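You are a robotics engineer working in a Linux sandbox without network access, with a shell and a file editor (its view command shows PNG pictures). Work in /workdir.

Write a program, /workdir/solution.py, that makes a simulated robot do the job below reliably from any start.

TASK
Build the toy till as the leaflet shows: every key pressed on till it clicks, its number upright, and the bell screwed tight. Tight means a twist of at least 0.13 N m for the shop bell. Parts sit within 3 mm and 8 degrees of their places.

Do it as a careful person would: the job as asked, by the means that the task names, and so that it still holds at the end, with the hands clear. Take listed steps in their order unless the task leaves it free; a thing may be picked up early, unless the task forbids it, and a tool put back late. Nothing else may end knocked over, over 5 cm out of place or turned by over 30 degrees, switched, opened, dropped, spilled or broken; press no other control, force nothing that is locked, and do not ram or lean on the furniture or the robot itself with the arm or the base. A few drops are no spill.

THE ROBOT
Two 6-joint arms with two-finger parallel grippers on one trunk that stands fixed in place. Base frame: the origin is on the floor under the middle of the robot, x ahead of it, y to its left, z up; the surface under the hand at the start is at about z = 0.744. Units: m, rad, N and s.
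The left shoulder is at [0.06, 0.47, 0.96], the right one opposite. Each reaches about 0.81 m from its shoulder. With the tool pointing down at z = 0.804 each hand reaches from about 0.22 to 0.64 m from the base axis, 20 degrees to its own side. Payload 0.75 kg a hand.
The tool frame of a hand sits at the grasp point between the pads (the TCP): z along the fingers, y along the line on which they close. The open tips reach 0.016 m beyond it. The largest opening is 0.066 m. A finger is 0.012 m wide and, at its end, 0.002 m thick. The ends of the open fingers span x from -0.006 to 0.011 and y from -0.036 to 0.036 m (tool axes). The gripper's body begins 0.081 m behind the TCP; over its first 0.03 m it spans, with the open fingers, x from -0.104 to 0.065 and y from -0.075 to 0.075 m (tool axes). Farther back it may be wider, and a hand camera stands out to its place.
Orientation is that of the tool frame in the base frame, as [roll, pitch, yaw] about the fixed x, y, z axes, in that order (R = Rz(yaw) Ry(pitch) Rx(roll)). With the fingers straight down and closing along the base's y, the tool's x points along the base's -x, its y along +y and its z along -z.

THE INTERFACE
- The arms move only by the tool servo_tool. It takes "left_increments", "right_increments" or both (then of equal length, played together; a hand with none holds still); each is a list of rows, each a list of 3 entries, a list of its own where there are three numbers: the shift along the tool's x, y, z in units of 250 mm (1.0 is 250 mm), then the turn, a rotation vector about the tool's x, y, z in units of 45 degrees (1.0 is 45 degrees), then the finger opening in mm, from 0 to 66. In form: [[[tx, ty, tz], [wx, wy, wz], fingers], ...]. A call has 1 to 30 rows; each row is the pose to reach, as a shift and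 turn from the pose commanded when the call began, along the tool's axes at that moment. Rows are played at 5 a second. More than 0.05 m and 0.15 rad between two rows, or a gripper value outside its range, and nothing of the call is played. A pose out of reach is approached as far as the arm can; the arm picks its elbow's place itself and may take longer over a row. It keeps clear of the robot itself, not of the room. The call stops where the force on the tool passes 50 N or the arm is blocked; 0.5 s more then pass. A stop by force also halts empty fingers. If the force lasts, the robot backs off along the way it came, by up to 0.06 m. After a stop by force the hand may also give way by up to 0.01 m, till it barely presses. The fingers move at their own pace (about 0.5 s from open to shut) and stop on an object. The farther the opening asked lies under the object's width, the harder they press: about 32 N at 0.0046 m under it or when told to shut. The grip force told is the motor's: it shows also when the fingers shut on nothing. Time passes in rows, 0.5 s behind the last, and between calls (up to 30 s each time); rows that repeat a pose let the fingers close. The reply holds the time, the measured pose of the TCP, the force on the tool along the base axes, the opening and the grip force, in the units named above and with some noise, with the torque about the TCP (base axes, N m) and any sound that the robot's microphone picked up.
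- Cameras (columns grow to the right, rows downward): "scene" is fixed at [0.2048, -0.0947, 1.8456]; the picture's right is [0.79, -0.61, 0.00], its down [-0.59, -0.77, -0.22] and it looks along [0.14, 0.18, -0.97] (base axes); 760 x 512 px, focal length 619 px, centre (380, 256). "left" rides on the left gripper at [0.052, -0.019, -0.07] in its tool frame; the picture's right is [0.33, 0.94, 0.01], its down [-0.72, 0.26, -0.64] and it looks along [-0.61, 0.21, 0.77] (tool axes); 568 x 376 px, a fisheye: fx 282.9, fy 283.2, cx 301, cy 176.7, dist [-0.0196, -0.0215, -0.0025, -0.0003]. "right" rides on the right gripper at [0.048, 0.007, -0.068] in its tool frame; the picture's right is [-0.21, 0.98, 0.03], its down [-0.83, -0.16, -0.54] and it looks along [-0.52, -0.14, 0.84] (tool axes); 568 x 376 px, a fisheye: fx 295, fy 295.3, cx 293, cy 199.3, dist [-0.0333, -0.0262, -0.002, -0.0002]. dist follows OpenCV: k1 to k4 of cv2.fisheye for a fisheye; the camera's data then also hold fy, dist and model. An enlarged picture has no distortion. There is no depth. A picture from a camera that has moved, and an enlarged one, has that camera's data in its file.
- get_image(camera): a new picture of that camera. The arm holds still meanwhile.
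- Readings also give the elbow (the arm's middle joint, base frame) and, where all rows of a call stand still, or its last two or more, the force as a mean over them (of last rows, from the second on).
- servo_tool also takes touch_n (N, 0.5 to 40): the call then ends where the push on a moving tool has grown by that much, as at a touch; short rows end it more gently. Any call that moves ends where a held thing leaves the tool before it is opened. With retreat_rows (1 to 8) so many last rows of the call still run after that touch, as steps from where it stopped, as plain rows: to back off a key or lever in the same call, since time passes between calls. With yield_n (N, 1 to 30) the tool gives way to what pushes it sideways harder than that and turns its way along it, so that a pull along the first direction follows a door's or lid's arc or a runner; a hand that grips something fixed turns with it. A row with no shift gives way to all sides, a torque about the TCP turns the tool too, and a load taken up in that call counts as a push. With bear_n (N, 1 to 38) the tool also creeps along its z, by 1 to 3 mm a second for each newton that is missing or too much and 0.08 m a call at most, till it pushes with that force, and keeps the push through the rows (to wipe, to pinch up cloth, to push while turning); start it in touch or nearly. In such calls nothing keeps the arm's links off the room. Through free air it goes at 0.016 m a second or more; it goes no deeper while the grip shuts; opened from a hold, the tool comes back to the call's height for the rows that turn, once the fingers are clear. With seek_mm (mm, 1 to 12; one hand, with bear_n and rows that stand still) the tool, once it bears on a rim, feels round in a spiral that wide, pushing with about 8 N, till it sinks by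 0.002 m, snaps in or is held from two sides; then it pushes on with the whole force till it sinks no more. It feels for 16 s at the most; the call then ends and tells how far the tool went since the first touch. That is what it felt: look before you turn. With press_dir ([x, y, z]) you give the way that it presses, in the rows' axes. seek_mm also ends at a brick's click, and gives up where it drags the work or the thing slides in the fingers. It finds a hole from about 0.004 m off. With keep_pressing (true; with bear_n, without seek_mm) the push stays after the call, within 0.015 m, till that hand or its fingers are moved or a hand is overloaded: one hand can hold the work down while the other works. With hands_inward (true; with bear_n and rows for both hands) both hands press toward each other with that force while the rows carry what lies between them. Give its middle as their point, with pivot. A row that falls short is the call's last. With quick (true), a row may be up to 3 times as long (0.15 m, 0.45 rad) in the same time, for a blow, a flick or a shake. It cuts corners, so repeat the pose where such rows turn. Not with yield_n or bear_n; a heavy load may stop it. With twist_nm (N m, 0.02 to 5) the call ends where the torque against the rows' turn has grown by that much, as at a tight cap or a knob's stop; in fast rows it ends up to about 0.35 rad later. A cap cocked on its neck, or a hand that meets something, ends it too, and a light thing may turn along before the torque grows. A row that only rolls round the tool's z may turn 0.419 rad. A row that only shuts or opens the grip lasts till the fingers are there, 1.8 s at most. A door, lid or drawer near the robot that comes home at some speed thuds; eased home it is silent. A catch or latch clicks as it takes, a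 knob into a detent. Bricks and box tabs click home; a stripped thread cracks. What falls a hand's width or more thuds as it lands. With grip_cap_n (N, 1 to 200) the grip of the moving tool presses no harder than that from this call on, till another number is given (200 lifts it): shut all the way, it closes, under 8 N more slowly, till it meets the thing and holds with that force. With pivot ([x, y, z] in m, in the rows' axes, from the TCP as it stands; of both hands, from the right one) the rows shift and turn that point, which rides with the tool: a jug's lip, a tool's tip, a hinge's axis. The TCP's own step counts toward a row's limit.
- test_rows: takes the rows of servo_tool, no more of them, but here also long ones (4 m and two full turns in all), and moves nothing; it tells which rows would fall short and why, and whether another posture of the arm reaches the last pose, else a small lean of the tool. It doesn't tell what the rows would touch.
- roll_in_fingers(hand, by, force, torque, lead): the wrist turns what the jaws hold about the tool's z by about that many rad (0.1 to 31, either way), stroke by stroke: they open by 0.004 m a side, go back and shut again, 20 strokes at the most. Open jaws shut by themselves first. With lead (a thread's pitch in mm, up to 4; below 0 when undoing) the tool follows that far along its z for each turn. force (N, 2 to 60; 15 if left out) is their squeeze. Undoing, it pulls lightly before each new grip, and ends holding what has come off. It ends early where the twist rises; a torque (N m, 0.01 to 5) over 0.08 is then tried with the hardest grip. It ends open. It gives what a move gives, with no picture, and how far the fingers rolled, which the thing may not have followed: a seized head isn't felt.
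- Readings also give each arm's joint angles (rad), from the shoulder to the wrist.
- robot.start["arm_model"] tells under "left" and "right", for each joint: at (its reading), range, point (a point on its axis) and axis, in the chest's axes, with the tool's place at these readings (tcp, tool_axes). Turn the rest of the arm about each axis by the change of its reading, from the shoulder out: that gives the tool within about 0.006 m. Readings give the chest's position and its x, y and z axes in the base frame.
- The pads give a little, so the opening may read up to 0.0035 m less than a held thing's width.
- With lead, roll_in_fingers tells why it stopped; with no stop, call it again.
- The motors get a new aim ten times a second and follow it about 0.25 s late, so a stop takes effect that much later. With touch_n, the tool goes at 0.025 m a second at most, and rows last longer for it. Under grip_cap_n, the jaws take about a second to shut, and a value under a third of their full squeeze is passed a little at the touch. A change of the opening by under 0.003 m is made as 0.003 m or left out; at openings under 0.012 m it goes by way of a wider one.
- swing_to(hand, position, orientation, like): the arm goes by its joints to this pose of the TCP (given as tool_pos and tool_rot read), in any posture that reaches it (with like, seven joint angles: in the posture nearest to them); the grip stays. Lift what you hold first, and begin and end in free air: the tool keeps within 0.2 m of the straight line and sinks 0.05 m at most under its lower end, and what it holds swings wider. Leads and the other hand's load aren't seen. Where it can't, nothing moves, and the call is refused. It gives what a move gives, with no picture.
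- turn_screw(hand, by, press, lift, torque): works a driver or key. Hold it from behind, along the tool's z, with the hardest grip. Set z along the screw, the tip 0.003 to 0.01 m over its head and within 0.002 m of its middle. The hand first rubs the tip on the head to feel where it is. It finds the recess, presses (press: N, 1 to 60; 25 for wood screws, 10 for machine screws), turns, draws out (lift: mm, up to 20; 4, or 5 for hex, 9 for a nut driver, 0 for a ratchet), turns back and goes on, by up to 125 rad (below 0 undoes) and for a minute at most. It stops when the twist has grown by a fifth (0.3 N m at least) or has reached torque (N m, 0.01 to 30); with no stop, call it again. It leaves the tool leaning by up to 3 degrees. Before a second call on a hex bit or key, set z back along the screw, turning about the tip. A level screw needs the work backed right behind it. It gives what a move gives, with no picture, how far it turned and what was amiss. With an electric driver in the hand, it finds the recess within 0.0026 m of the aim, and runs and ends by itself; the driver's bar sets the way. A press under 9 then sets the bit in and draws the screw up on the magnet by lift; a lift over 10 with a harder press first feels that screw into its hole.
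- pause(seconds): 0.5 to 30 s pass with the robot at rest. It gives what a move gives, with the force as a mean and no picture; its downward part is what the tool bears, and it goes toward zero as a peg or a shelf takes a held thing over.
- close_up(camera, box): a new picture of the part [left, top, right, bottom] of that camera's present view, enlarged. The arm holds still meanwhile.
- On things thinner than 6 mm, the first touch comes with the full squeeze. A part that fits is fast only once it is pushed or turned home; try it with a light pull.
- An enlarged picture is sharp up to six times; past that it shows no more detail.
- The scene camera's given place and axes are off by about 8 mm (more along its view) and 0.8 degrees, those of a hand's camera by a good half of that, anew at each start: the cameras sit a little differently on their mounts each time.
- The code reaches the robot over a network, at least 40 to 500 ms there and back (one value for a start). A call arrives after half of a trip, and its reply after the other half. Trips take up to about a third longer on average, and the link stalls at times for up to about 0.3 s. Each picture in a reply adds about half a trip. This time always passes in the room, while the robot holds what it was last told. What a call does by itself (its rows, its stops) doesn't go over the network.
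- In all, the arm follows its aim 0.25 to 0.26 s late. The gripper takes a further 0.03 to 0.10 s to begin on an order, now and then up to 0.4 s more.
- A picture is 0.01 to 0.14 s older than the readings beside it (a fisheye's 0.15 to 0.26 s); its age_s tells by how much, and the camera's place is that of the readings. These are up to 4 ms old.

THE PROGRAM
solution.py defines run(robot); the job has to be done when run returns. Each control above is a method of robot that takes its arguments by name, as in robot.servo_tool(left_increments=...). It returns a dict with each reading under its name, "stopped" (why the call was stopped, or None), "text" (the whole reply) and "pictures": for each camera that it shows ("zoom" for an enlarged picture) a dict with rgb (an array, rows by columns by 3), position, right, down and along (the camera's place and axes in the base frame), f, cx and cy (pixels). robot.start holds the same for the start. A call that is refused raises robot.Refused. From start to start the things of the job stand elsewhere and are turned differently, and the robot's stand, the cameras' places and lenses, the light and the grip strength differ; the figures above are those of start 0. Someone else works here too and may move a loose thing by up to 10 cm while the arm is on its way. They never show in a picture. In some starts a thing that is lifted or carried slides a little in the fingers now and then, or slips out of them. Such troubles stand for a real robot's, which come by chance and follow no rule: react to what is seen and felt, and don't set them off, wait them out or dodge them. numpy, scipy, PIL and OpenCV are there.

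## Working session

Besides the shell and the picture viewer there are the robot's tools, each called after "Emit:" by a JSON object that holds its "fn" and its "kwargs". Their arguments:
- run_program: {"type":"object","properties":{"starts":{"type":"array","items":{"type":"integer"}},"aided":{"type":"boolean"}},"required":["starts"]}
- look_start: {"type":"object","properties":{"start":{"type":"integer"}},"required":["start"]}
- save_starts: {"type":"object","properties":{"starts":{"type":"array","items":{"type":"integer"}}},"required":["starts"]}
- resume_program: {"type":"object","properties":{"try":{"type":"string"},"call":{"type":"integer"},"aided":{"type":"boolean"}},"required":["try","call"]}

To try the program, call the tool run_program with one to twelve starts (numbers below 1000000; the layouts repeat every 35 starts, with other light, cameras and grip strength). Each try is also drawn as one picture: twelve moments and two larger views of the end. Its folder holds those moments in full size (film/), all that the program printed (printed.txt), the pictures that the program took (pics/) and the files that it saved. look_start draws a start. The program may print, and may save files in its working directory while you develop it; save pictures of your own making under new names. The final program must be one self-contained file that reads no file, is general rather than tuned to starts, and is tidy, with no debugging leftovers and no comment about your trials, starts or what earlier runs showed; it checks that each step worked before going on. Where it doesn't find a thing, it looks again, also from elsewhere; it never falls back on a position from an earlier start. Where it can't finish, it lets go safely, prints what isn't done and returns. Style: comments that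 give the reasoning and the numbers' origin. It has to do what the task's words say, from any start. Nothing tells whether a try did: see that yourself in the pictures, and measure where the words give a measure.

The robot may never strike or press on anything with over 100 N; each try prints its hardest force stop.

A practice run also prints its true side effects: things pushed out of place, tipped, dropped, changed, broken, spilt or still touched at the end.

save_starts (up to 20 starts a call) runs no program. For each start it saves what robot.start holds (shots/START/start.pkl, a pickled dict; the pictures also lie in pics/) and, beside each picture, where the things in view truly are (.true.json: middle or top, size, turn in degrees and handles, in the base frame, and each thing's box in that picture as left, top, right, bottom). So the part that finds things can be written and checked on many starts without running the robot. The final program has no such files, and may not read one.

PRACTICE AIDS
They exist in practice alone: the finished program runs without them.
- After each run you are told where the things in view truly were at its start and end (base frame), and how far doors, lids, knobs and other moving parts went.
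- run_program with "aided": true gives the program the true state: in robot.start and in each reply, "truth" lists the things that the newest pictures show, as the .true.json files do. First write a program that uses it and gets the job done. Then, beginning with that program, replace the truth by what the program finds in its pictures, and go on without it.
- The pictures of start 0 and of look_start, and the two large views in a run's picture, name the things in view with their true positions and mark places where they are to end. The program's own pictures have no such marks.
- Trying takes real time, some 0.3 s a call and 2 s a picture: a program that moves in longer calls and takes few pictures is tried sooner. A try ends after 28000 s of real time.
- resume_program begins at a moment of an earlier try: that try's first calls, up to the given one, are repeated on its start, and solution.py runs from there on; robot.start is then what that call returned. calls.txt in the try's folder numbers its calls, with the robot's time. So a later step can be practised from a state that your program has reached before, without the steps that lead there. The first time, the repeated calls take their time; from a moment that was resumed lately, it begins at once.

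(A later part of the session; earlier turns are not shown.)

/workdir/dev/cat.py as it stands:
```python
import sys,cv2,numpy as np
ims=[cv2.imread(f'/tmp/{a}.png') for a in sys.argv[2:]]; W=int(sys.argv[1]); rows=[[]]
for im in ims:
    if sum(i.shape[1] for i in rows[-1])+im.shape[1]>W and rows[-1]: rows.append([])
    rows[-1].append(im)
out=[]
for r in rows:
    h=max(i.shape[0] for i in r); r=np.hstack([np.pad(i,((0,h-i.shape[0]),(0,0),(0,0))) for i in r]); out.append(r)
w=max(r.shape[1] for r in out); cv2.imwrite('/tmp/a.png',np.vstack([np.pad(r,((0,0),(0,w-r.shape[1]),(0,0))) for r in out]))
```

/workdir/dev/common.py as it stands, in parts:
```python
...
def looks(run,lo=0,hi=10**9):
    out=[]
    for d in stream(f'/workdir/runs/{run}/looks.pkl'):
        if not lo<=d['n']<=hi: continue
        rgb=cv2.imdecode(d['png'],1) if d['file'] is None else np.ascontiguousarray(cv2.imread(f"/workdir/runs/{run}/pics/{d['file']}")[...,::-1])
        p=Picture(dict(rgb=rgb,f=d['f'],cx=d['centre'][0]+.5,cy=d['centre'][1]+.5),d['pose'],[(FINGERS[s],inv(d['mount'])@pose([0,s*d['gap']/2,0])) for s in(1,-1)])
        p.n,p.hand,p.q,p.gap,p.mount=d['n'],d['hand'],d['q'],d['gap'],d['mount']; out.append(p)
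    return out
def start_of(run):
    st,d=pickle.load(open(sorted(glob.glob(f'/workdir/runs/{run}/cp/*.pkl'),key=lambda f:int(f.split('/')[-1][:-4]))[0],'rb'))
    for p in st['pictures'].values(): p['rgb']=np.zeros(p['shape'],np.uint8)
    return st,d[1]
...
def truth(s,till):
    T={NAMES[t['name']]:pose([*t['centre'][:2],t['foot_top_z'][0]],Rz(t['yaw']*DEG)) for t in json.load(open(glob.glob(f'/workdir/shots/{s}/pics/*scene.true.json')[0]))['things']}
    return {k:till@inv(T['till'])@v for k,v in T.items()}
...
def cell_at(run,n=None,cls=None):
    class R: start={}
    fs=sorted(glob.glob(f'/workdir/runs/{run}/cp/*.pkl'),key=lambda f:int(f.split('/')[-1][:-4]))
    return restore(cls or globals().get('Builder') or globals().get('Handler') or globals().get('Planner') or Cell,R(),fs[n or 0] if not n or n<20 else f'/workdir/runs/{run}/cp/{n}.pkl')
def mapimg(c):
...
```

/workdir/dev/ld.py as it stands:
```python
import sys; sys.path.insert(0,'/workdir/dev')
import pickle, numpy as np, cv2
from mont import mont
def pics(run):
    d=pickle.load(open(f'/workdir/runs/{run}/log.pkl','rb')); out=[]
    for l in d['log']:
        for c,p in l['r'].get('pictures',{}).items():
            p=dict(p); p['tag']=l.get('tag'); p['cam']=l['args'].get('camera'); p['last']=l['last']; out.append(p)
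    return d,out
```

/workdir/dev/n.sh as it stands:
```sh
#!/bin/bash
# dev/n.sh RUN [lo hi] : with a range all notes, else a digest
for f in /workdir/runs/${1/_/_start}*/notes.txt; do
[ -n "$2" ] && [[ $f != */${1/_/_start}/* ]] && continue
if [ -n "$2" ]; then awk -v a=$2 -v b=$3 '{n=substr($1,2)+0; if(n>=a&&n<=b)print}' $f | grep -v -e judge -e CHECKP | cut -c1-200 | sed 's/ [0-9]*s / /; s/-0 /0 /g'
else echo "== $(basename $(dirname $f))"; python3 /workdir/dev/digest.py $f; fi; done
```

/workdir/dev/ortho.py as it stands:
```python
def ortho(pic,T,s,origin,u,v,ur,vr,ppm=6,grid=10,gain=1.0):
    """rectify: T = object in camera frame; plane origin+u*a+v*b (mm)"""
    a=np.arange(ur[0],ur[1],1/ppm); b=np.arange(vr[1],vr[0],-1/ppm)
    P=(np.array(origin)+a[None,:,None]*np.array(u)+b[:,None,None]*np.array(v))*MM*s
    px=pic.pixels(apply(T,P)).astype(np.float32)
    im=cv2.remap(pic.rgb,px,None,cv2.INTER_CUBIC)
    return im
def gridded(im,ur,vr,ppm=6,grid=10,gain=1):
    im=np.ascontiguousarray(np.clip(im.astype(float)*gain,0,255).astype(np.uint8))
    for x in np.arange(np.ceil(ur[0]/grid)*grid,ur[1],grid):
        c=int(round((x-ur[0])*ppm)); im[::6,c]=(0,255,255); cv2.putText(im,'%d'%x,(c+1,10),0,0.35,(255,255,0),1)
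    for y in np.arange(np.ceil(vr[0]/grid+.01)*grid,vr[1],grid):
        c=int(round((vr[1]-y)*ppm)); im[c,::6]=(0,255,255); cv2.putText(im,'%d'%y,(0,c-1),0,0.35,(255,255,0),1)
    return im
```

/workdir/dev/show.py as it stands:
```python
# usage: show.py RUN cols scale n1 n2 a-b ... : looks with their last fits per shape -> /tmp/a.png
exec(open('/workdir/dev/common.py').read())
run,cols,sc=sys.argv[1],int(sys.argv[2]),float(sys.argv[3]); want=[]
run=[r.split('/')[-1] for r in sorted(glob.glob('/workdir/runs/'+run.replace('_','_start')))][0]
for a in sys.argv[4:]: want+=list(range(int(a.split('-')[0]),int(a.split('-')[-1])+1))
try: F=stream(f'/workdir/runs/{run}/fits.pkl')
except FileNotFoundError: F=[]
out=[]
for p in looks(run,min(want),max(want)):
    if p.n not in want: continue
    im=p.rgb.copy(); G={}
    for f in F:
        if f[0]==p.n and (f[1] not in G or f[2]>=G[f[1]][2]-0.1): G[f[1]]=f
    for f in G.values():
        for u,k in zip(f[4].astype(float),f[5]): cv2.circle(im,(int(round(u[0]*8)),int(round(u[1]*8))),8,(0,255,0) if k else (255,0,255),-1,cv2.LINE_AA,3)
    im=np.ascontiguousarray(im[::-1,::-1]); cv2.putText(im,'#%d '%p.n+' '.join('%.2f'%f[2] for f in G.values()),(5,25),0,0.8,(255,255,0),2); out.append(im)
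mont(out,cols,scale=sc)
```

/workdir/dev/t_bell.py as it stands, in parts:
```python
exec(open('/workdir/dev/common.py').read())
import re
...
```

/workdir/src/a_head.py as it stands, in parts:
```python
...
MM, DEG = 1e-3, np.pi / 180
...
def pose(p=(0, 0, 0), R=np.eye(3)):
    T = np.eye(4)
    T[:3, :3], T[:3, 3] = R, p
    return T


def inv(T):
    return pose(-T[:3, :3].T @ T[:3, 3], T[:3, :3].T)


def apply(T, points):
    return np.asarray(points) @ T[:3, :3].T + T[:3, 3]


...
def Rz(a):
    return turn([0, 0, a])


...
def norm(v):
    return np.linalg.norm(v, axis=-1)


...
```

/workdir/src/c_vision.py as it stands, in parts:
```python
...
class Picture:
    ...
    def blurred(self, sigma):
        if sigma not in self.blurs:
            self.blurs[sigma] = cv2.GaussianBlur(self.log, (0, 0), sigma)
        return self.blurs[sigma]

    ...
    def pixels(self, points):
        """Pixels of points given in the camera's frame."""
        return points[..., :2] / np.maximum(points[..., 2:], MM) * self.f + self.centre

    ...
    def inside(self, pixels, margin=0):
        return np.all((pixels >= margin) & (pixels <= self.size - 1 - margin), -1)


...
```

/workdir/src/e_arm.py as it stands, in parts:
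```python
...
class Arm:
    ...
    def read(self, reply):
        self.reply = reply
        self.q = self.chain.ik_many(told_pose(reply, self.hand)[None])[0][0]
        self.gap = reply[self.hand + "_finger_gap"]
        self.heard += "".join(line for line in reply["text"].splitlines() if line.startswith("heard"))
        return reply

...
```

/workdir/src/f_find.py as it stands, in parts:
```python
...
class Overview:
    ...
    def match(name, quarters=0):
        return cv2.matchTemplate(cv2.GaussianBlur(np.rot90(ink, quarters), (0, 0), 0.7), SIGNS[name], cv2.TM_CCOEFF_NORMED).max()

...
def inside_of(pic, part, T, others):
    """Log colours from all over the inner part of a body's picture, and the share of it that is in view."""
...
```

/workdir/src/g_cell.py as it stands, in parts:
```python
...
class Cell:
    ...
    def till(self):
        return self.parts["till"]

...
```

```bash
cd /workdir && cat > /tmp/t1.py <<'E'
exec(open('/workdir/dev/common.py').read())
import re,os
rows=[]
for run in sorted(os.listdir('/workdir/runs')):
    if not run.startswith(('030','031')): continue
    c=cell_at(run); TR=truth(int(run.split('start')[1])%35,c.till.pose)
    N=open(f'/workdir/runs/{run}/notes.txt').read().split('\n')
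    J=[]
    for l in N:
        if 'plan ' in l: break
        m=re.match(r'#(\d+) \S+ judge (post|roll|bell) <(\S+) (\S+) (\S+) y(\S+) t(\S+)> (\S+)',l)
        if m and float(m[7])<1: J.append((int(m[1]),m[2],pose(np.array([float(m[k]) for k in(3,4,5)])*MM,Rz(float(m[6])*DEG)),float(m[8])))
    J=[j for j in J if j[3]>0.72]
    for n,name,T,share in J:
        p=looks(run,n,n)[0]; part=c.parts[name]
        logs,iv=inside_of(p,part,T,p.fingers)
        keep=p.log; p.log=np.abs(p.blurred(1.5)-p.blurred(5)); r=inside_of(p,part,T,p.fingers)[0][:,1]; p.log=keep
        fr=p.inside(p.pixels(apply(inv(p.pose)@T,part.points))).mean()
        ref=TR.get(name); 
        if ref is None: ref=cell_at(run,1).parts[name].pose if len(glob.glob(f'/workdir/runs/{run}/cp/*'))>1 else None
        d=-1 if ref is None else norm((ref-T)[:2,3])*1e3
        rows.append((name,d>15,run[2:].replace('start',''),n,share,iv,fr,np.median(r)*1e3,np.median(logs[:,1]),np.median(p.log[...,1]),np.ptp(np.percentile(logs[:,1],[4,96])),d))
for r in sorted(rows): print('%s %d %s #%d sh%.2f iv%.2f fr%.2f rough%.0f L%.2f bg%.2f mot%.2f d%.0f'%r)
E
OMP_NUM_THREADS=1 python3 /tmp/t1.py | awk '{k=$1 $2; if(c[k]++<22)print}'
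```

```text
bell 0 0_60 #186 sh1.00 iv1.00 fr1.00 rough41 L4.77 bg4.82 mot1.59 d0
bell 0 0_61 #169 sh1.00 iv1.00 fr1.00 rough32 L4.89 bg4.97 mot0.79 d0
bell 0 0_64 #161 sh0.96 iv1.00 fr1.00 rough27 L5.11 bg5.13 mot0.80 d0
bell 0 0_65 #173 sh1.00 iv1.00 fr1.00 rough40 L4.89 bg4.82 mot1.38 d0
bell 0 0_66 #189 sh0.97 iv1.00 fr1.00 rough47 L5.04 bg5.10 mot1.83 d0
bell 0 0_67 #296 sh0.97 iv1.00 fr1.00 rough31 L5.07 bg5.18 mot1.20 d0
bell 0 1_70 #172 sh0.99 iv1.00 fr1.00 rough49 L4.75 bg4.88 mot1.34 d0
bell 0 1_73 #171 sh0.94 iv1.00 fr1.00 rough56 L4.92 bg5.12 mot1.79 d0
bell 0 1_74 #165 sh1.00 iv1.00 fr1.00 rough73 L5.05 bg4.99 mot1.47 d1
bell 0 1_75 #185 sh1.00 iv1.00 fr1.00 rough39 L5.17 bg5.03 mot1.04 d0
bell 0 1_76 #277 sh0.82 iv0.70 fr1.00 rough31 L5.09 bg5.11 mot0.90 d7
bell 0 1_76 #278 sh0.87 iv0.75 fr1.00 rough37 L5.11 bg5.18 mot1.25 d0
bell 0 1_77 #187 sh0.98 iv1.00 fr1.00 rough49 L5.01 bg5.08 mot1.99 d-1
bell 0 1_78 #179 sh0.95 iv1.00 fr1.00 rough43 L5.01 bg5.23 mot1.19 d0
bell 1 0_36 #190 sh1.00 iv1.00 fr1.00 rough42 L5.22 bg5.13 mot1.15 d233
bell 1 0_61 #113 sh0.75 iv0.78 fr1.00 rough8 L5.24 bg5.16 mot0.74 d613
bell 1 0_63 #123 sh0.92 iv1.00 fr1.00 rough56 L5.20 bg5.21 mot1.58 d173
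bell 1 0_65 #161 sh0.76 iv1.00 fr1.00 rough8 L3.97 bg4.07 mot0.42 d194
bell 1 0_67 #100 sh0.76 iv0.56 fr0.46 rough27 L5.06 bg5.21 mot0.95 d407
bell 1 0_67 #248 sh0.75 iv1.00 fr1.00 rough25 L4.74 bg4.79 mot0.26 d292
bell 1 0_67 #250 sh0.74 iv1.00 fr1.00 rough26 L4.72 bg4.79 mot0.26 d294
bell 1 0_67 #275 sh0.73 iv1.00 fr1.00 rough23 L5.04 bg5.07 mot0.25 d501
bell 1 0_67 #276 sh0.79 iv1.00 fr1.00 rough26 L4.92 bg5.03 mot0.28 d433
bell 1 1_72 #142 sh0.95 iv1.00 fr1.00 rough48 L4.91 bg5.10 mot1.67 d136
bell 1 1_76 #206 sh0.81 iv1.00 fr1.00 rough28 L4.86 bg4.87 mot0.23 d1036
bell 1 1_76 #207 sh0.76 iv1.00 fr1.00 rough28 L4.75 bg4.75 mot0.24 d1065
bell 1 1_76 #209 sh0.79 iv1.00 fr1.00 rough23 L4.98 bg4.95 mot0.31 d849
bell 1 1_76 #234 sh0.75 iv1.00 fr1.00 rough38 L4.83 bg4.78 mot0.32 d825
bell 1 1_76 #235 sh0.73 iv0.91 fr0.76 rough21 L4.80 bg4.86 mot0.26 d691
bell 1 1_76 #237 sh0.84 iv0.72 fr0.65 rough20 L4.68 bg4.77 mot0.25 d685
bell 1 1_76 #244 sh0.78 iv1.00 fr1.00 rough27 L4.73 bg4.83 mot0.25 d656
post 0 0_36 #148 sh0.99 iv1.00 fr1.00 rough11 L5.11 bg4.95 mot0.46 d2
post 0 0_60 #185 sh1.00 iv1.00 fr1.00 rough10 L5.18 bg4.79 mot0.28 d2
post 0 0_61 #163 sh1.00 iv1.00 fr1.00 rough21 L5.36 bg5.06 mot0.30 d3
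post 0 0_63 #83 sh0.98 iv1.00 fr1.00 rough14 L5.23 bg4.52 mot0.46 d1
post 0 0_64 #149 sh0.96 iv1.00 fr1.00 rough8 L5.36 bg5.12 mot0.48 d5
post 0 0_65 #140 sh1.00 iv0.51 fr1.00 rough19 L5.16 bg4.78 mot0.72 d3
post 0 0_66 #185 sh1.00 iv1.00 fr1.00 rough16 L5.38 bg5.13 mot0.29 d2
post 0 0_67 #186 sh1.00 iv1.00 fr1.00 rough9 L5.57 bg5.12 mot0.28 d3
post 0 1_70 #176 sh0.99 iv1.00 fr1.00 rough20 L5.11 bg4.96 mot0.77 d4
post 0 1_73 #139 sh0.99 iv1.00 fr1.00 rough7 L5.15 bg5.07 mot0.31 d1
post 0 1_74 #159 sh1.00 iv1.00 fr1.00 rough9 L5.27 bg4.99 mot0.31 d2
post 0 1_75 #182 sh1.00 iv1.00 fr1.00 rough15 L5.41 bg5.01 mot0.34 d2
post 0 1_78 #200 sh0.98 iv1.00 fr1.00 rough7 L5.16 bg5.01 mot0.28 d1
post 1 0_36 #60 sh0.77 iv1.00 fr1.00 rough26 L4.67 bg4.67 mot0.24 d566
post 1 0_36 #64 sh0.77 iv1.00 fr1.00 rough26 L4.69 bg4.63 mot0.25 d607
post 1 0_36 #72 sh0.77 iv1.00 fr1.00 rough70 L5.31 bg5.08 mot1.08 d549
post 1 0_36 #122 sh0.76 iv1.00 fr1.00 rough26 L4.71 bg4.60 mot0.26 d442
post 1 0_36 #127 sh0.81 iv1.00 fr1.00 rough25 L4.66 bg4.62 mot0.25 d490
post 1 0_36 #131 sh0.81 iv1.00 fr1.00 rough32 L4.24 bg4.53 mot0.39 d256
post 1 0_36 #142 sh0.77 iv1.00 fr1.00 rough12 L4.78 bg4.71 mot0.82 d250
post 1 0_36 #146 sh0.77 iv1.00 fr1.00 rough28 L4.79 bg4.84 mot0.31 d168
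post 1 0_36 #147 sh0.80 iv1.00 fr1.00 rough28 L4.86 bg4.75 mot0.30 d295
post 1 0_60 #66 sh0.76 iv1.00 fr1.00 rough24 L4.44 bg4.57 mot0.22 d764
post 1 0_60 #122 sh0.76 iv1.00 fr1.00 rough10 L4.28 bg4.26 mot0.81 d345
post 1 0_60 #124 sh0.74 iv1.00 fr1.00 rough29 L4.75 bg4.75 mot0.27 d237
post 1 0_60 #155 sh0.79 iv1.00 fr1.00 rough25 L4.75 bg4.65 mot0.24 d397
post 1 0_60 #158 sh0.74 iv1.00 fr1.00 rough29 L4.57 bg4.68 mot0.24 d492
post 1 0_60 #177 sh0.78 iv1.00 fr1.00 rough54 L4.82 bg4.89 mot1.00 d71
post 1 0_61 #56 sh0.77 iv1.00 fr1.00 rough29 L4.70 bg4.84 mot0.25 d1192
post 1 0_61 #61 sh0.78 iv1.00 fr1.00 rough23 L4.76 bg4.73 mot0.22 d1024
post 1 0_61 #63 sh0.77 iv1.00 fr1.00 rough20 L4.75 bg4.68 mot0.21 d1060
post 1 0_61 #105 sh0.84 iv1.00 fr1.00 rough22 L4.74 bg4.66 mot0.27 d839
post 1 0_61 #109 sh0.73 iv1.00 fr1.00 rough28 L4.34 bg4.68 mot0.46 d679
post 1 0_61 #119 sh0.76 iv0.50 fr0.48 rough21 L4.94 bg4.76 mot0.27 d714
post 1 0_61 #124 sh0.76 iv1.00 fr1.00 rough28 L4.50 bg4.68 mot0.38 d542
roll 0 0_36 #144 sh0.98 iv1.00 fr1.00 rough3 L5.43 bg4.95 mot0.43 d2
roll 0 0_60 #163 sh1.00 iv1.00 fr1.00 rough7 L5.27 bg4.72 mot0.55 d2
roll 0 0_61 #176 sh0.99 iv1.00 fr1.00 rough2 L5.48 bg5.17 mot0.37 d1
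roll 0 0_63 #176 sh0.99 iv1.00 fr1.00 rough2 L5.43 bg4.99 mot0.09 d3
roll 0 0_64 #167 sh0.96 iv0.93 fr0.70 rough1 L5.56 bg5.09 mot0.56 d2
roll 0 0_65 #176 sh0.99 iv1.00 fr1.00 rough2 L5.45 bg4.76 mot0.17 d2
roll 0 0_66 #184 sh1.00 iv1.00 fr1.00 rough1 L5.52 bg5.21 mot0.27 d2
roll 0 0_67 #163 sh0.98 iv1.00 fr1.00 rough7 L5.50 bg5.23 mot0.45 d2
roll 0 1_70 #155 sh0.83 iv0.73 fr1.00 rough7 L5.26 bg4.91 mot1.29 d6
roll 0 1_70 #162 sh0.95 iv1.00 fr1.00 rough5 L5.39 bg5.13 mot0.54 d6
roll 0 1_72 #154 sh1.00 iv1.00 fr1.00 rough2 L5.49 bg5.07 mot0.16 d2
roll 0 1_73 #174 sh0.98 iv1.00 fr1.00 rough3 L5.53 bg4.58 mot0.32 d1
roll 0 1_74 #154 sh1.00 iv0.57 fr1.00 rough24 L5.40 bg4.99 mot0.84 d3
roll 0 1_75 #184 sh1.00 iv1.00 fr1.00 rough3 L5.44 bg4.92 mot0.74 d2
roll 0 1_76 #186 sh0.98 iv1.00 fr1.00 rough2 L5.43 bg5.05 mot0.15 d0
roll 0 1_77 #191 sh0.97 iv1.00 fr1.00 rough3 L5.37 bg5.06 mot0.61 d1
roll 0 1_77 #284 sh1.00 iv0.98 fr1.00 rough4 L5.44 bg5.00 mot0.47 d1
roll 0 1_77 #285 sh0.98 iv0.98 fr1.00 rough4 L5.35 bg4.84 mot0.47 d1
roll 0 1_77 #286 sh0.98 iv0.98 fr1.00 rough3 L5.37 bg4.86 mot0.47 d1
roll 0 1_77 #287 sh0.84 iv0.98 fr1.00 rough4 L5.41 bg4.91 mot0.47 d2
roll 0 1_77 #314 sh1.00 iv0.56 fr1.00 rough11 L5.20 bg4.96 mot0.87 d1
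roll 0 1_77 #315 sh1.00 iv0.56 fr1.00 rough11 L5.07 bg4.83 mot0.86 d1
```

```bash
cd /workdir && python3 - <<'E'
s=open('/tmp/t1.py').read()
s=s.replace("p.log=np.abs(p.blurred(1.5)-p.blurred(5))","p.log=cv2.blur(np.abs(p.blurred(1.5)-p.blurred(3)),(11,11))").replace("np.median(r)*1e3","np.percentile(r,15)*1e4")
s=s[:s.index('for r in sorted')]+'''
import pickle; pickle.dump(rows,open('/tmp/rows.pkl','wb'))
for name in('post','roll','bell'):
  for bad in(0,1):
    R=[r for r in rows if r[0]==name and r[1]==bad]
    print(name,bad,len(R),' '.join('%.0f/%.0f'%(r[7],r[4]*100) for r in sorted(R,key=lambda r:r[7]) if not bad or r[4]>0.8))
'''
open('/tmp/t1.py','w').write(s)
E
OMP_NUM_THREADS=1 python3 /tmp/t1.py; dev/n.sh 031_73 180 330 | cut -c1-170 | head -70
```

```text
post 0 13 5/100 10/96 11/98 12/99 14/98 15/100 17/100 19/99 19/100 20/100 25/100 26/99 26/100
post 1 114 8/95 25/85 27/81 28/89 40/88 52/86 92/84 94/82 102/89 103/81 106/88 106/81 107/83 109/84 109/81 114/81 119/83 119/85 123/81 127/85 138/83 143/89 147/85 157/81
roll 0 24 2/96 7/99 7/98 7/99 7/98 7/99 8/100 8/100 9/98 9/99 9/97 9/84 9/95 9/100 10/98 10/98 10/98 10/100 10/83 12/100 16/100 16/100 17/100 18/100
roll 1 0 
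bell 0 14 37/96 37/97 49/100 50/95 50/82 51/97 55/100 56/100 60/100 64/87 74/98 88/94 90/99 157/100
bell 1 17 53/100 54/95 73/92 86/84 130/81
#180 site <360.0 20.0 741.8 y180.0 t0.0> 10.7
#180 till_move 12.3 right <28.1 -0.8 72.3 y90.0 t150.0> <360.0 20.0 741.8 y180.0 t0.0>
#180 plan 9 left 0.03 2.9 <330.8 242.0 762.4 y148.5 t180.0> <404.0 412.0 749.9 y-30.0 t0.0>
#183 see_again 9 0.97 [-1.1 0.35 0 0 0 13.7]
#186 steer 1 [-1.3 -0.45 -0.75]
#187 grip 9 21.8 22.7 33.6
#189 see_held 9 1 21.8 [-1.4 0.01 0.21 0.05 0.01 -0.01]
#191 see_held 9 0.98 21.8 [-0.01 0.01 0.04 0.05 -0.07 -0.01]
#196 plan 2 left 0.05 2.8 <386.0 204.0 761.9 y113.2 t172.5> <316.0 324.0 749.9 y150.0 t0.0>
#198 see_again 2 0.97 [1.2 0.9 0 0 0 -4]
#201 steer 1 [0.13 -0.51 0.67]
#202 grip 2 21.8 22.7 32.9
#204 see_held 2 0.95 21.8 [-0.19 0 0.05 0.04 -0.55 -0.01]
#206 see_held 2 1 21.8 [-0.01 -0.01 -0.25 0.01 0.05 -0.02]
#211 plan 6 left 0.04 2.8 <283.2 183.1 761.9 y125.9 t172.5> <332.0 396.0 749.9 y150.0 t0.0>
#213 see_again 6 0.94 [1.6 0.6 0 0 0 4.3]
#216 steer 1 [0.42 0.28 0.37]
#217 grip 6 21.8 22.7 33
#219 see_held 6 1 21.8 [-1.3 0.02 0.19 0.03 -1.2 0.01]
#221 see_held 6 1 21.8 [-0.04 0.01 0.14 0.01 -0.95 0.02]
#226 plan 5 left 0.05 2.8 <264.5 106.3 762.4 y-178.6 t180.0> <476.0 412.0 749.9 y-90.0 t0.0>
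#228 see_again 5 0.94 [-1.3 -1.6 0 0 0 22.5]
#230 steer 0 [0.96 0.48 0.56]
#231 grip 5 21.8 22.7 33.1
#233 see_held 5 0.98 21.8 [-0.38 0.01 1.3 -0.05 -0.1 0.11]
#235 see_held 5 0.99 21.8 [0.05 0.01 -0.04 -0.04 -0.09 0.11]
#240 plan 3 left 0.07 2.7 <398.8 96.0 762.4 y119.0 t180.0> <356.0 300.0 749.9 y120.0 t0.0>
#242 see_again 3 0.95 [-1.1 0.48 0 0 0 -1.2]
#245 steer 1 [-1.1 -0.53 -0.91]
#246 grip 3 21.8 22.7 33.3
#248 see_held 3 0.99 21.8 [-0.17 0 1 0.01 -0.09 0.01]
#251 see_held 3 1 21.8 [0.07 -0.01 -0.16 0.04 0.14 -0.01]
#256 plan 7 left 0.05 3.4 <342.1 83.9 762.4 y154.7 t180.0> <364.0 436.0 749.9 y90.0 t0.0>
#258 see_again 7 0.97 [-0.55 0.93 0 0 0 13.1]
#260 steer 0 [0.36 -1 1.3]
#261 grip 7 21.8 22.7 33
#263 see_held 7 1 21.8 [-0.16 0.02 0.95 0.02 0.08 0.03]
#265 see_held 7 0.89 21.8 [0.44 0 -0.84 0.05 0.19 0.01]
#266   REPLY servo_tool [stopped in row 5 (left hand): the force on the tool passed its limit at 52 N (the readings are from after the stop); the commanded pose is now th
#266 TROUBLE the left arm was stopped: stopped in row 5 (left hand): the force on the tool passed its limit at 52 N (the readings are from after the stop); the commanded 
#268 see_held 7 0.9 21.8 [-0.05 0 0.32 0.04 0.43 0.03]
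#271 see_held 7 0.94 21.8 [-0.08 -0.01 -0.16 0.05 0.25 -0]
#272   REPLY servo_tool [stopped in row 5 (left hand): the force on the tool passed its limit at 57 N (the readings are from after the stop); the commanded pose is now th
#272 TROUBLE the left arm was stopped: stopped in row 5 (left hand): the force on the tool passed its limit at 57 N (the readings are from after the stop); the commanded 
#274 see_held 7 0.92 21.8 [0.27 0 -0.28 0.05 0.57 0.01]
#277 see_held 7 0.95 21.8 [-0.15 0 -0.07 0.08 0.47 -0.04]
#278   REPLY servo_tool [stopped in row 5 (left hand): the force on the tool passed its limit at 50 N (the readings are from after the stop); the commanded pose is now th
#278 TROUBLE the left arm was stopped: stopped in row 5 (left hand): the force on the tool passed its limit at 50 N (the readings are from after the stop); the commanded 
#280 see_held 7 0.94 21.5 [7.3 0.01 -4.8 0.03 -569 -0.05]
#283 see_held 7 0.96 21.5 [-0.23 0.01 0.32 0.07 -0.25 -0.08]
#290 find_till_again 0.98 <502.7 -85.9 742.0 y174.7 t0.4>
#292 see_again 9 0 [-2 3.4 0 0 0 147]
#295 identify [0.34 0.46 0.76] 0.03 9 0
#296 identify [0.43 0.29 0.76] 0.02 9 0
#297 identify [0.34 0.46 0.75] 0.03 9 0
#298 identify [0.34 0.46 0.75] 0.03 9 0
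#299 identify [0.34 0.46 0.75] 0.03 9 0
#300 identify [0.34 0.46 0.75] 0.03 9 0
#304 identify [0.43 0.3 0.76] 0.05 9 0
#305 identify [0.34 0.45 0.76] 0.03 9 0
#306 identify [0.34 0.46 0.75] 0.03 9 0
#307 identify [0.34 0.45 0.75] 0.03 9 0
#308 identify [0.34 0.46 0.75] 0.03 9 0
#313 identify [0.34 0.46 0.76] 0.03 9 0
#314 identify [0.41 0.46 0.76] 0.03 9 0.94
#314 find 9 0.94 <413.6 457.2 749.9 y-20.7 t0.0>
#317 see_again 6 0.94 [8.8 -0.05 0 0 0 188]
#317 plan total left 1.3 4.4 <574.8 65.5 759.1 y-3.8 t150.0> <412.0 396.0 749.9 y150.0 t0.0>
#320 see_again total 0.89 [-0.74 0.01 0 0 0 6.5]
#323 steer 1 [0.4 0.56 -1.4]
```

```bash
cd /workdir && export OMP_NUM_THREADS=1; python3 dev/show.py 031_73 3 0.6 265 292 294; cp /tmp/a.png /tmp/1.png; python3 - <<'E'
exec(open('/workdir/dev/common.py').read())
c=cell_at('031_start73'); im=mapimg(c); cv2.imwrite('/tmp/2.png',im[...,::-1])
f=sorted(glob.glob('/workdir/runs/031_start73/film/*'))[0]; print(f); cv2.imwrite('/tmp/3.png',cv2.imread(f))
E
python3 dev/cat.py 1400 1 2 3
```

```text
/workdir/runs/031_start73/film/00_0s.png
```

View /tmp/a.png

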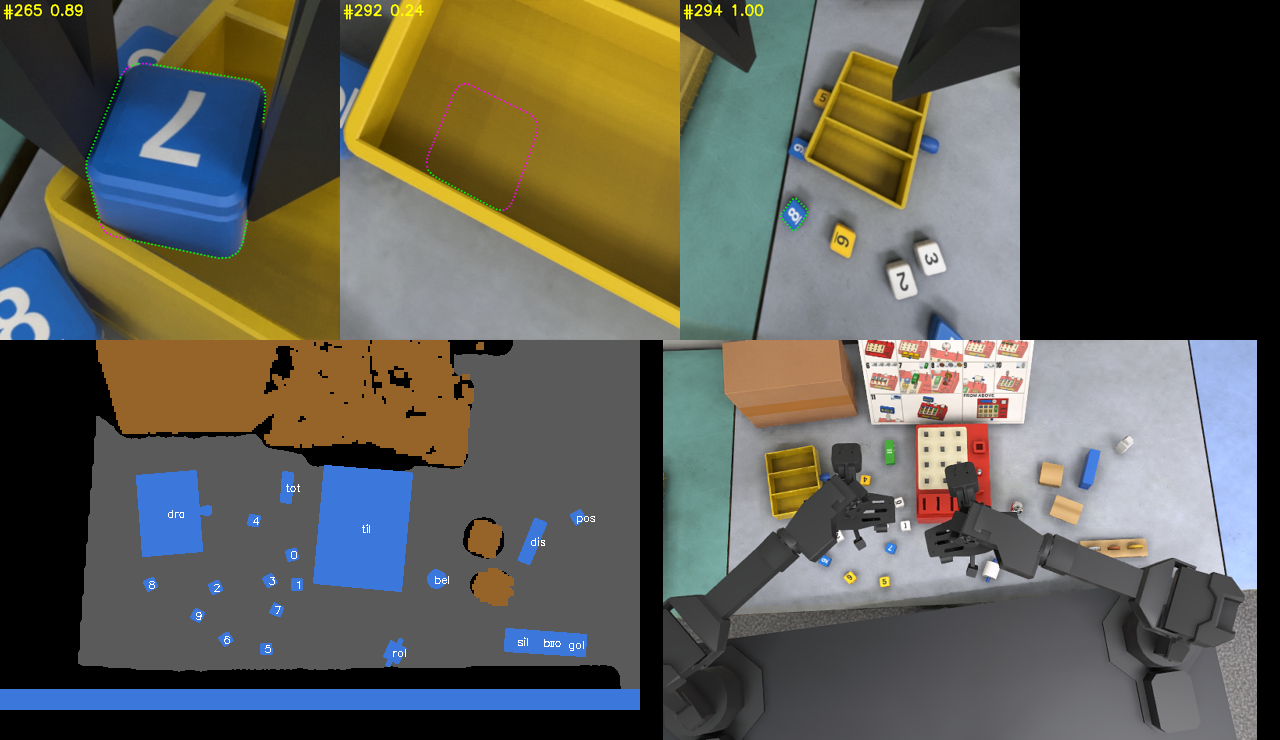

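```bash
cd /workdir && export OMP_NUM_THREADS=1; ls runs/031_start73/film; grep -e "^#2[2-6][0-9] " runs/031_start73/notes.txt | grep -e plan | cut -c1-30; python3 dev/show.py 031_73 5 0.45 191 221 235 251 271; cp /tmp/a.png /tmp/1.png; python3 - <<'E'
import cv2,glob,numpy as np
f=sorted(glob.glob('/workdir/runs/031_start73/film/*'))
cv2.imwrite('/tmp/2.png',np.hstack([cv2.imread(x)[60:420,60:460] for x in f[3:7]]))
E
python3 dev/cat.py 1400 1 2
```

```text
00_0s.png
01_49s.png
02_100s.png
03_139s.png
04_217s.png
05_341s.png
06_525s.png
07_682s.png
08_841s.png
09_986s.png
10_1215s.png
11_1466s.png
#226 265s plan 5 left 0.05 2.8
#240 289s plan 3 left 0.07 2.7
#256 314s plan 7 left 0.05 3.4
```

View /tmp/a.png

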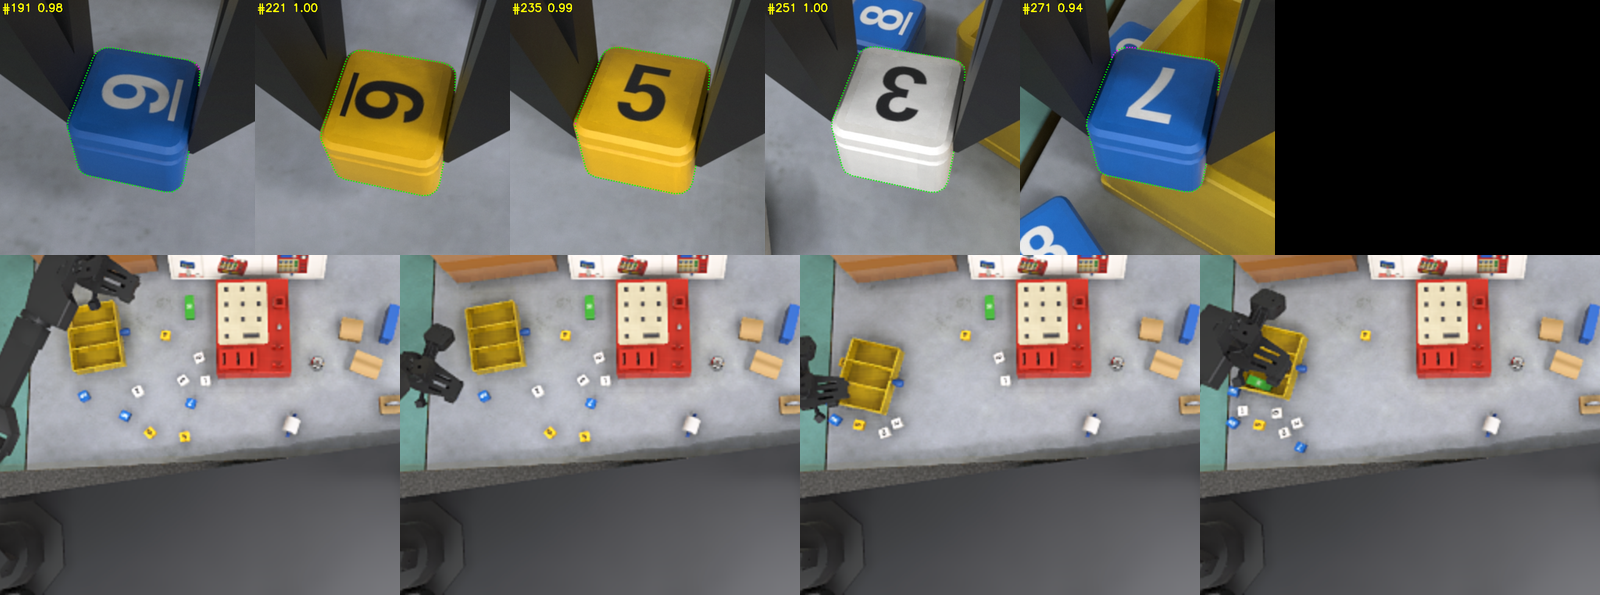

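```bash
cd /workdir && export OMP_NUM_THREADS=1; dev/n.sh 031_76 279 3000 | grep -v -e see_held -e steer -e "grip " -e identify | cut -c1-150 | head -70
```

```text
#282 see_again 2 0.97 [-0.68 -1.7 0 0 0 -6.6]
#294 plan 3 left 0.16 2.8 <513.3 155.7 762.6 y109.4 t172.5> <492.0 492.0 749.7 y-90.0 t0.0>
#297 see_again 3 0.95 [0.01 1.9 0 0 0 -7.1]
#311 plan 9 left 0.02 2.9 <311.6 132.0 762.3 y102.4 t180.0> <356.0 300.0 749.7 y180.0 t0.0>
#313 see_again 9 0.97 [-0.59 -0.58 0 0 0 2.7]
#325 plan total left 0.04 2.8 <373.0 118.1 762.3 y97.5 t180.0> <356.0 436.0 749.7 y0.0 t0.0>
#327 see_again total 0.9 [0.82 0.08 0 0 0 -6]
#340 plan 6 left 0.08 2.8 <309.4 31.9 762.3 y131.2 t180.0> <460.0 556.0 749.7 y180.0 t0.0>
#342 see_again 6 0.96 [-1.3 -0.71 0 0 0 6.6]
#354 plan 0 left 0.19 2.8 <351.7 9.7 762.3 y147.6 t180.0> <396.0 564.0 749.7 y-60.0 t0.0>
#357 see_again 0 0.96 [-0.22 0.43 0 0 0 -4.1]
#372 see_again post 0.52 [-6.8 1.7 0 0 0 47]
#374 see_again 4 0.95 [-0.83 1.3 0 0 0 -1.2]
#376 see_again 9 0.97 [1.4 -1.8 0 0 0 -1.4]
#378 see_again drawer 0.95 [0.01 0.04 0 0 0 -0.83]
#380 see_again 1 0.93 [-0.26 2.6 0 0 0 -0.97]
#382 see_again 5 0.97 [2.3 -0.49 0 0 0 -2.5]
#382 till_move 6.8 left <-12.8 -29.0 71.2 y-90.0 t142.5> <380.0 20.0 741.7 y180.0 t0.0>
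#385 see_till 0.99 [-0.53 0.29 -0.86 -0.92 4.5 1.5]
#390   REPLY servo_tool [stopped in row 10 (left hand): the arm was blocked; the commanded pose is now the measured one]
#391   REPLY servo_tool [stopped in row 13 (left hand): the force on the tool passed its limit at 50 N (the readings are from after the stop); the com
#392   REPLY servo_tool [stopped in row 13 (left hand): the force on the tool passed its limit at 50 N (the readings are from after the stop); the com
#393   REPLY servo_tool [stopped in row 11 (left hand): the arm was blocked; the commanded pose is now the measured one]
#393 TROUBLE the till could not be carried to its site
#401 find_till_again 0.98 <520.2 -8.7 742.2 y-101.6 t0.3>
#403 see_again post 0.64 [-1.4 4.3 0 0 0 -19.8]
#405 see_again 4 0.94 [0.26 -0.11 0 0 0 0.04]
#407 see_again 9 0.97 [0.18 0.02 0 0 0 -0.91]
#409 see_again drawer 0.95 [-0.01 0 0 0 0 -0.37]
#411 see_again 1 0.93 [0.15 -0.12 0 0 0 -2.1]
#413 see_again 5 0.97 [-0.01 -0.28 0 0 0 -0.38]
#413 till_move 5 left <-12.8 -29.0 71.2 y-90.0 t142.5> <380.0 20.0 741.7 y180.0 t0.0>
#416 see_till 0.99 [-0.57 -0.04 -1.2 -0.78 9.1 3.4]
#421   REPLY servo_tool [stopped in row 15 (left hand): the force on the tool passed its limit at 50 N (the readings are from after the stop); the com
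#422   REPLY servo_tool [stopped in row 13 (left hand): the force on the tool passed its limit at 50 N (the readings are from after the stop); the com
#423   REPLY servo_tool [stopped in row 15 (left hand): the force on the tool passed its limit at 50 N (the readings are from after the stop); the com
#424   REPLY servo_tool [stopped in row 17 (left hand): the force on the tool passed its limit at 50 N (the readings are from after the stop); the com
#424 TROUBLE the till could not be carried to its site
#433 find_till_again 0.99 <468.8 17.7 741.8 y-109.4 t0.1>
#435 see_again post 0 [0.38 4.1 0 0 0 -28.6]
#438 find post 1 <331.8 9.5 753.4 y-90.2 t90.0>
#440 see_again 4 0.95 [-0.41 -0.13 0 0 0 0.78]
#442 see_again 9 0.97 [-0.29 -0.1 0 0 0 0.78]
#444 see_again drawer 0.94 [-0.08 -0.06 0 0 0 0.36]
#446 see_again 1 0.93 [-0.13 -0.11 0 0 0 0.49]
#448 see_again 5 0.97 [-0.13 0.29 0 0 0 -0.35]
#448 plan post left 0.17 5 <330.6 9.5 763.7 y179.8 t172.5> <452.0 444.0 753.4 y-150.0 t90.0>
#451 see_again post 0.94 [-1.1 0 -0.59 0 5.2 0]
#468 see_again 4 0.95 [0.06 0.14 0 0 0 -1.1]
#470 see_again 9 0.97 [0.06 0.14 0 0 0 -0.49]
#472 see_again drawer 0.96 [0.02 0.33 0 0 0 -0.37]
#474 see_again 1 0.93 [0.06 0.26 0 0 0 0.41]
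#476 see_again 5 0.97 [0.01 -0.07 0 0 0 0.29]
#476 till_move 2.5 left <-12.8 -27.3 71.8 y-90.0 t150.0> <380.0 20.0 741.7 y180.0 t0.0>
#479 see_till 0.99 [-0.07 0.24 -0.5 0.21 3.3 1.1]
#490 see_till 0.98 [-2.7 -3.4 -0.55 3.9 3.3 3.9]
#490 plan drawer left 0.03 inf <497.1 302.6 775.1 y168.7 t180.0> None
#490 TROUBLE no hand can take the drawer from where it lies
#495 find_till_again 0.99 <382.9 24.1 742.0 y-179.8 t0.1>
#495 plan drawer left 0.03 inf <497.1 302.6 775.1 y168.7 t180.0> None
#495 TROUBLE no hand can take the drawer from where it lies
#499 find_till_again 0.99 <382.7 24.4 742.2 y-179.8 t0.1>
#499 plan drawer left 0.03 inf <497.1 302.6 775.1 y168.7 t180.0> None
#499 TROUBLE no hand can take the drawer from where it lies
#503 find_till_again 0.99 <382.9 24.2 742.1 y-179.8 t0.1>
#503 plan drawer left 0.03 inf <497.1 302.6 775.1 y168.7 t180.0> None
#503 TROUBLE no hand can take the drawer from where it lies
#507 find_till_again 0.99 <382.7 24.3 742.0 y-179.8 t0.2>
#507 plan drawer left 0.03 inf <497.1 302.6 775.1 y168.7 t180.0> None
#507 TROUBLE no hand can take the drawer from where it lies
```

```bash
cd /workdir && export OMP_NUM_THREADS=1; cat dev/forces.py; python3 dev/forces.py 031_76 388 393; grep -e CHECK -e " site " runs/031_start76/notes.txt; ls runs/031_start76/film | tr '\n' ' '; grep "^#39[0-3] " runs/031_start76/notes.txt | cut -c1-12;  python3 - <<'E'
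exec(open('/workdir/dev/common.py').read())
for k in(1,2):
    c=cell_at('031_start76',k); im=mapimg(c); cv2.imwrite(f'/tmp/{k}.png',im[...,::-1])
f=sorted(glob.glob('/workdir/runs/031_start76/film/*')); cv2.imwrite('/tmp/3.png',cv2.imread(f[0])[:,:640]);cv2.imwrite('/tmp/4.png',cv2.imread(f[8])[:,:640])
E
python3 dev/cat.py 1400 1 2 3 4
```

```text
# usage: forces.py RUN lo hi : per call pose, gap, force
exec(open('/workdir/dev/common.py').read())
run=sys.argv[1].replace('_','_start'); lo,hi=int(sys.argv[2]),int(sys.argv[3])
for n,name,k,r in stream(f'/workdir/runs/{run}/calls.pkl'):
    if lo<=n<=hi and name not in('close_up',):
        h=k.get('hand') or ('left' if 'left_increments' in k else 'right'); T=told_pose(r,h); rows=k.get(h+'_increments')
        print(n,name[:5],h[0],'%.0fs'%r['t'],_fmt(T),'cmd',(T[:3,:3]@rows[-1][0]*250 if rows else ''),'F',np.array(r[h+'_contact_force']),'T',np.round(r[h+'_wrist_torque'],2).tolist(),'gap %.1f'%(r[h+'_finger_gap']*1e3))
388 servo l 374s <505.6 -3.4 813.0 y171.6 t143.6> cmd [ 2.8 -3.2  4.7] F [-8.3 11.6  1.3] T [-0.03, 0.09, 0.01] gap 33.8
389 servo l 375s <506.1 -4.2 813.8 y171.8 t143.6> cmd [0. 0. 0.] F [-8.8 11.9  2.1] T [-0.16, -0.04, -0.08] gap 9.5
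390 servo l 378s <499.2 1.5 823.2 y170.8 t147.9> cmd [-68.9  21.9 112. ] F [ 1.3 -2.  -1. ] T [0.03, 0.04, 0.07] gap 9.5
391 servo l 381s <495.5 7.0 825.6 y169.4 t149.2> cmd [-72.5  28.6  83.3] F [-9.7 12.3 -2.7] T [-0.22, -0.05, 0.09] gap 9.6
392 servo l 384s <495.4 2.1 832.4 y169.1 t148.1> cmd [-71.8  26.1  77.3] F [-9.6 13.2 -3.5] T [-0.25, 0.02, 0.0] gap 9.6
393 servo l 387s <501.4 1.8 837.2 y169.2 t147.5> cmd [-71.3  30.6  70.9] F [-3.6  4.6 -3.1] T [-0.22, -0.06, -0.01] gap 9.5
#201 141s CHECKPOINT surveyed
#278 207s site <380.0 20.0 741.7 y180.0 t0.0> 18.8
#382 365s CHECKPOINT parked
#413 416s CHECKPOINT parked
#476 511s CHECKPOINT parked
#490 539s CHECKPOINT before drawer
00_0s.png 01_21s.png 02_55s.png 03_79s.png 04_100s.png 05_126s.png 06_182s.png 07_229s.png 08_286s.png 09_357s.png 10_492s.png 11_573s.png #390 378s   
#391 381s   
#392 384s   
#393 387s   
#393 387s TR
```

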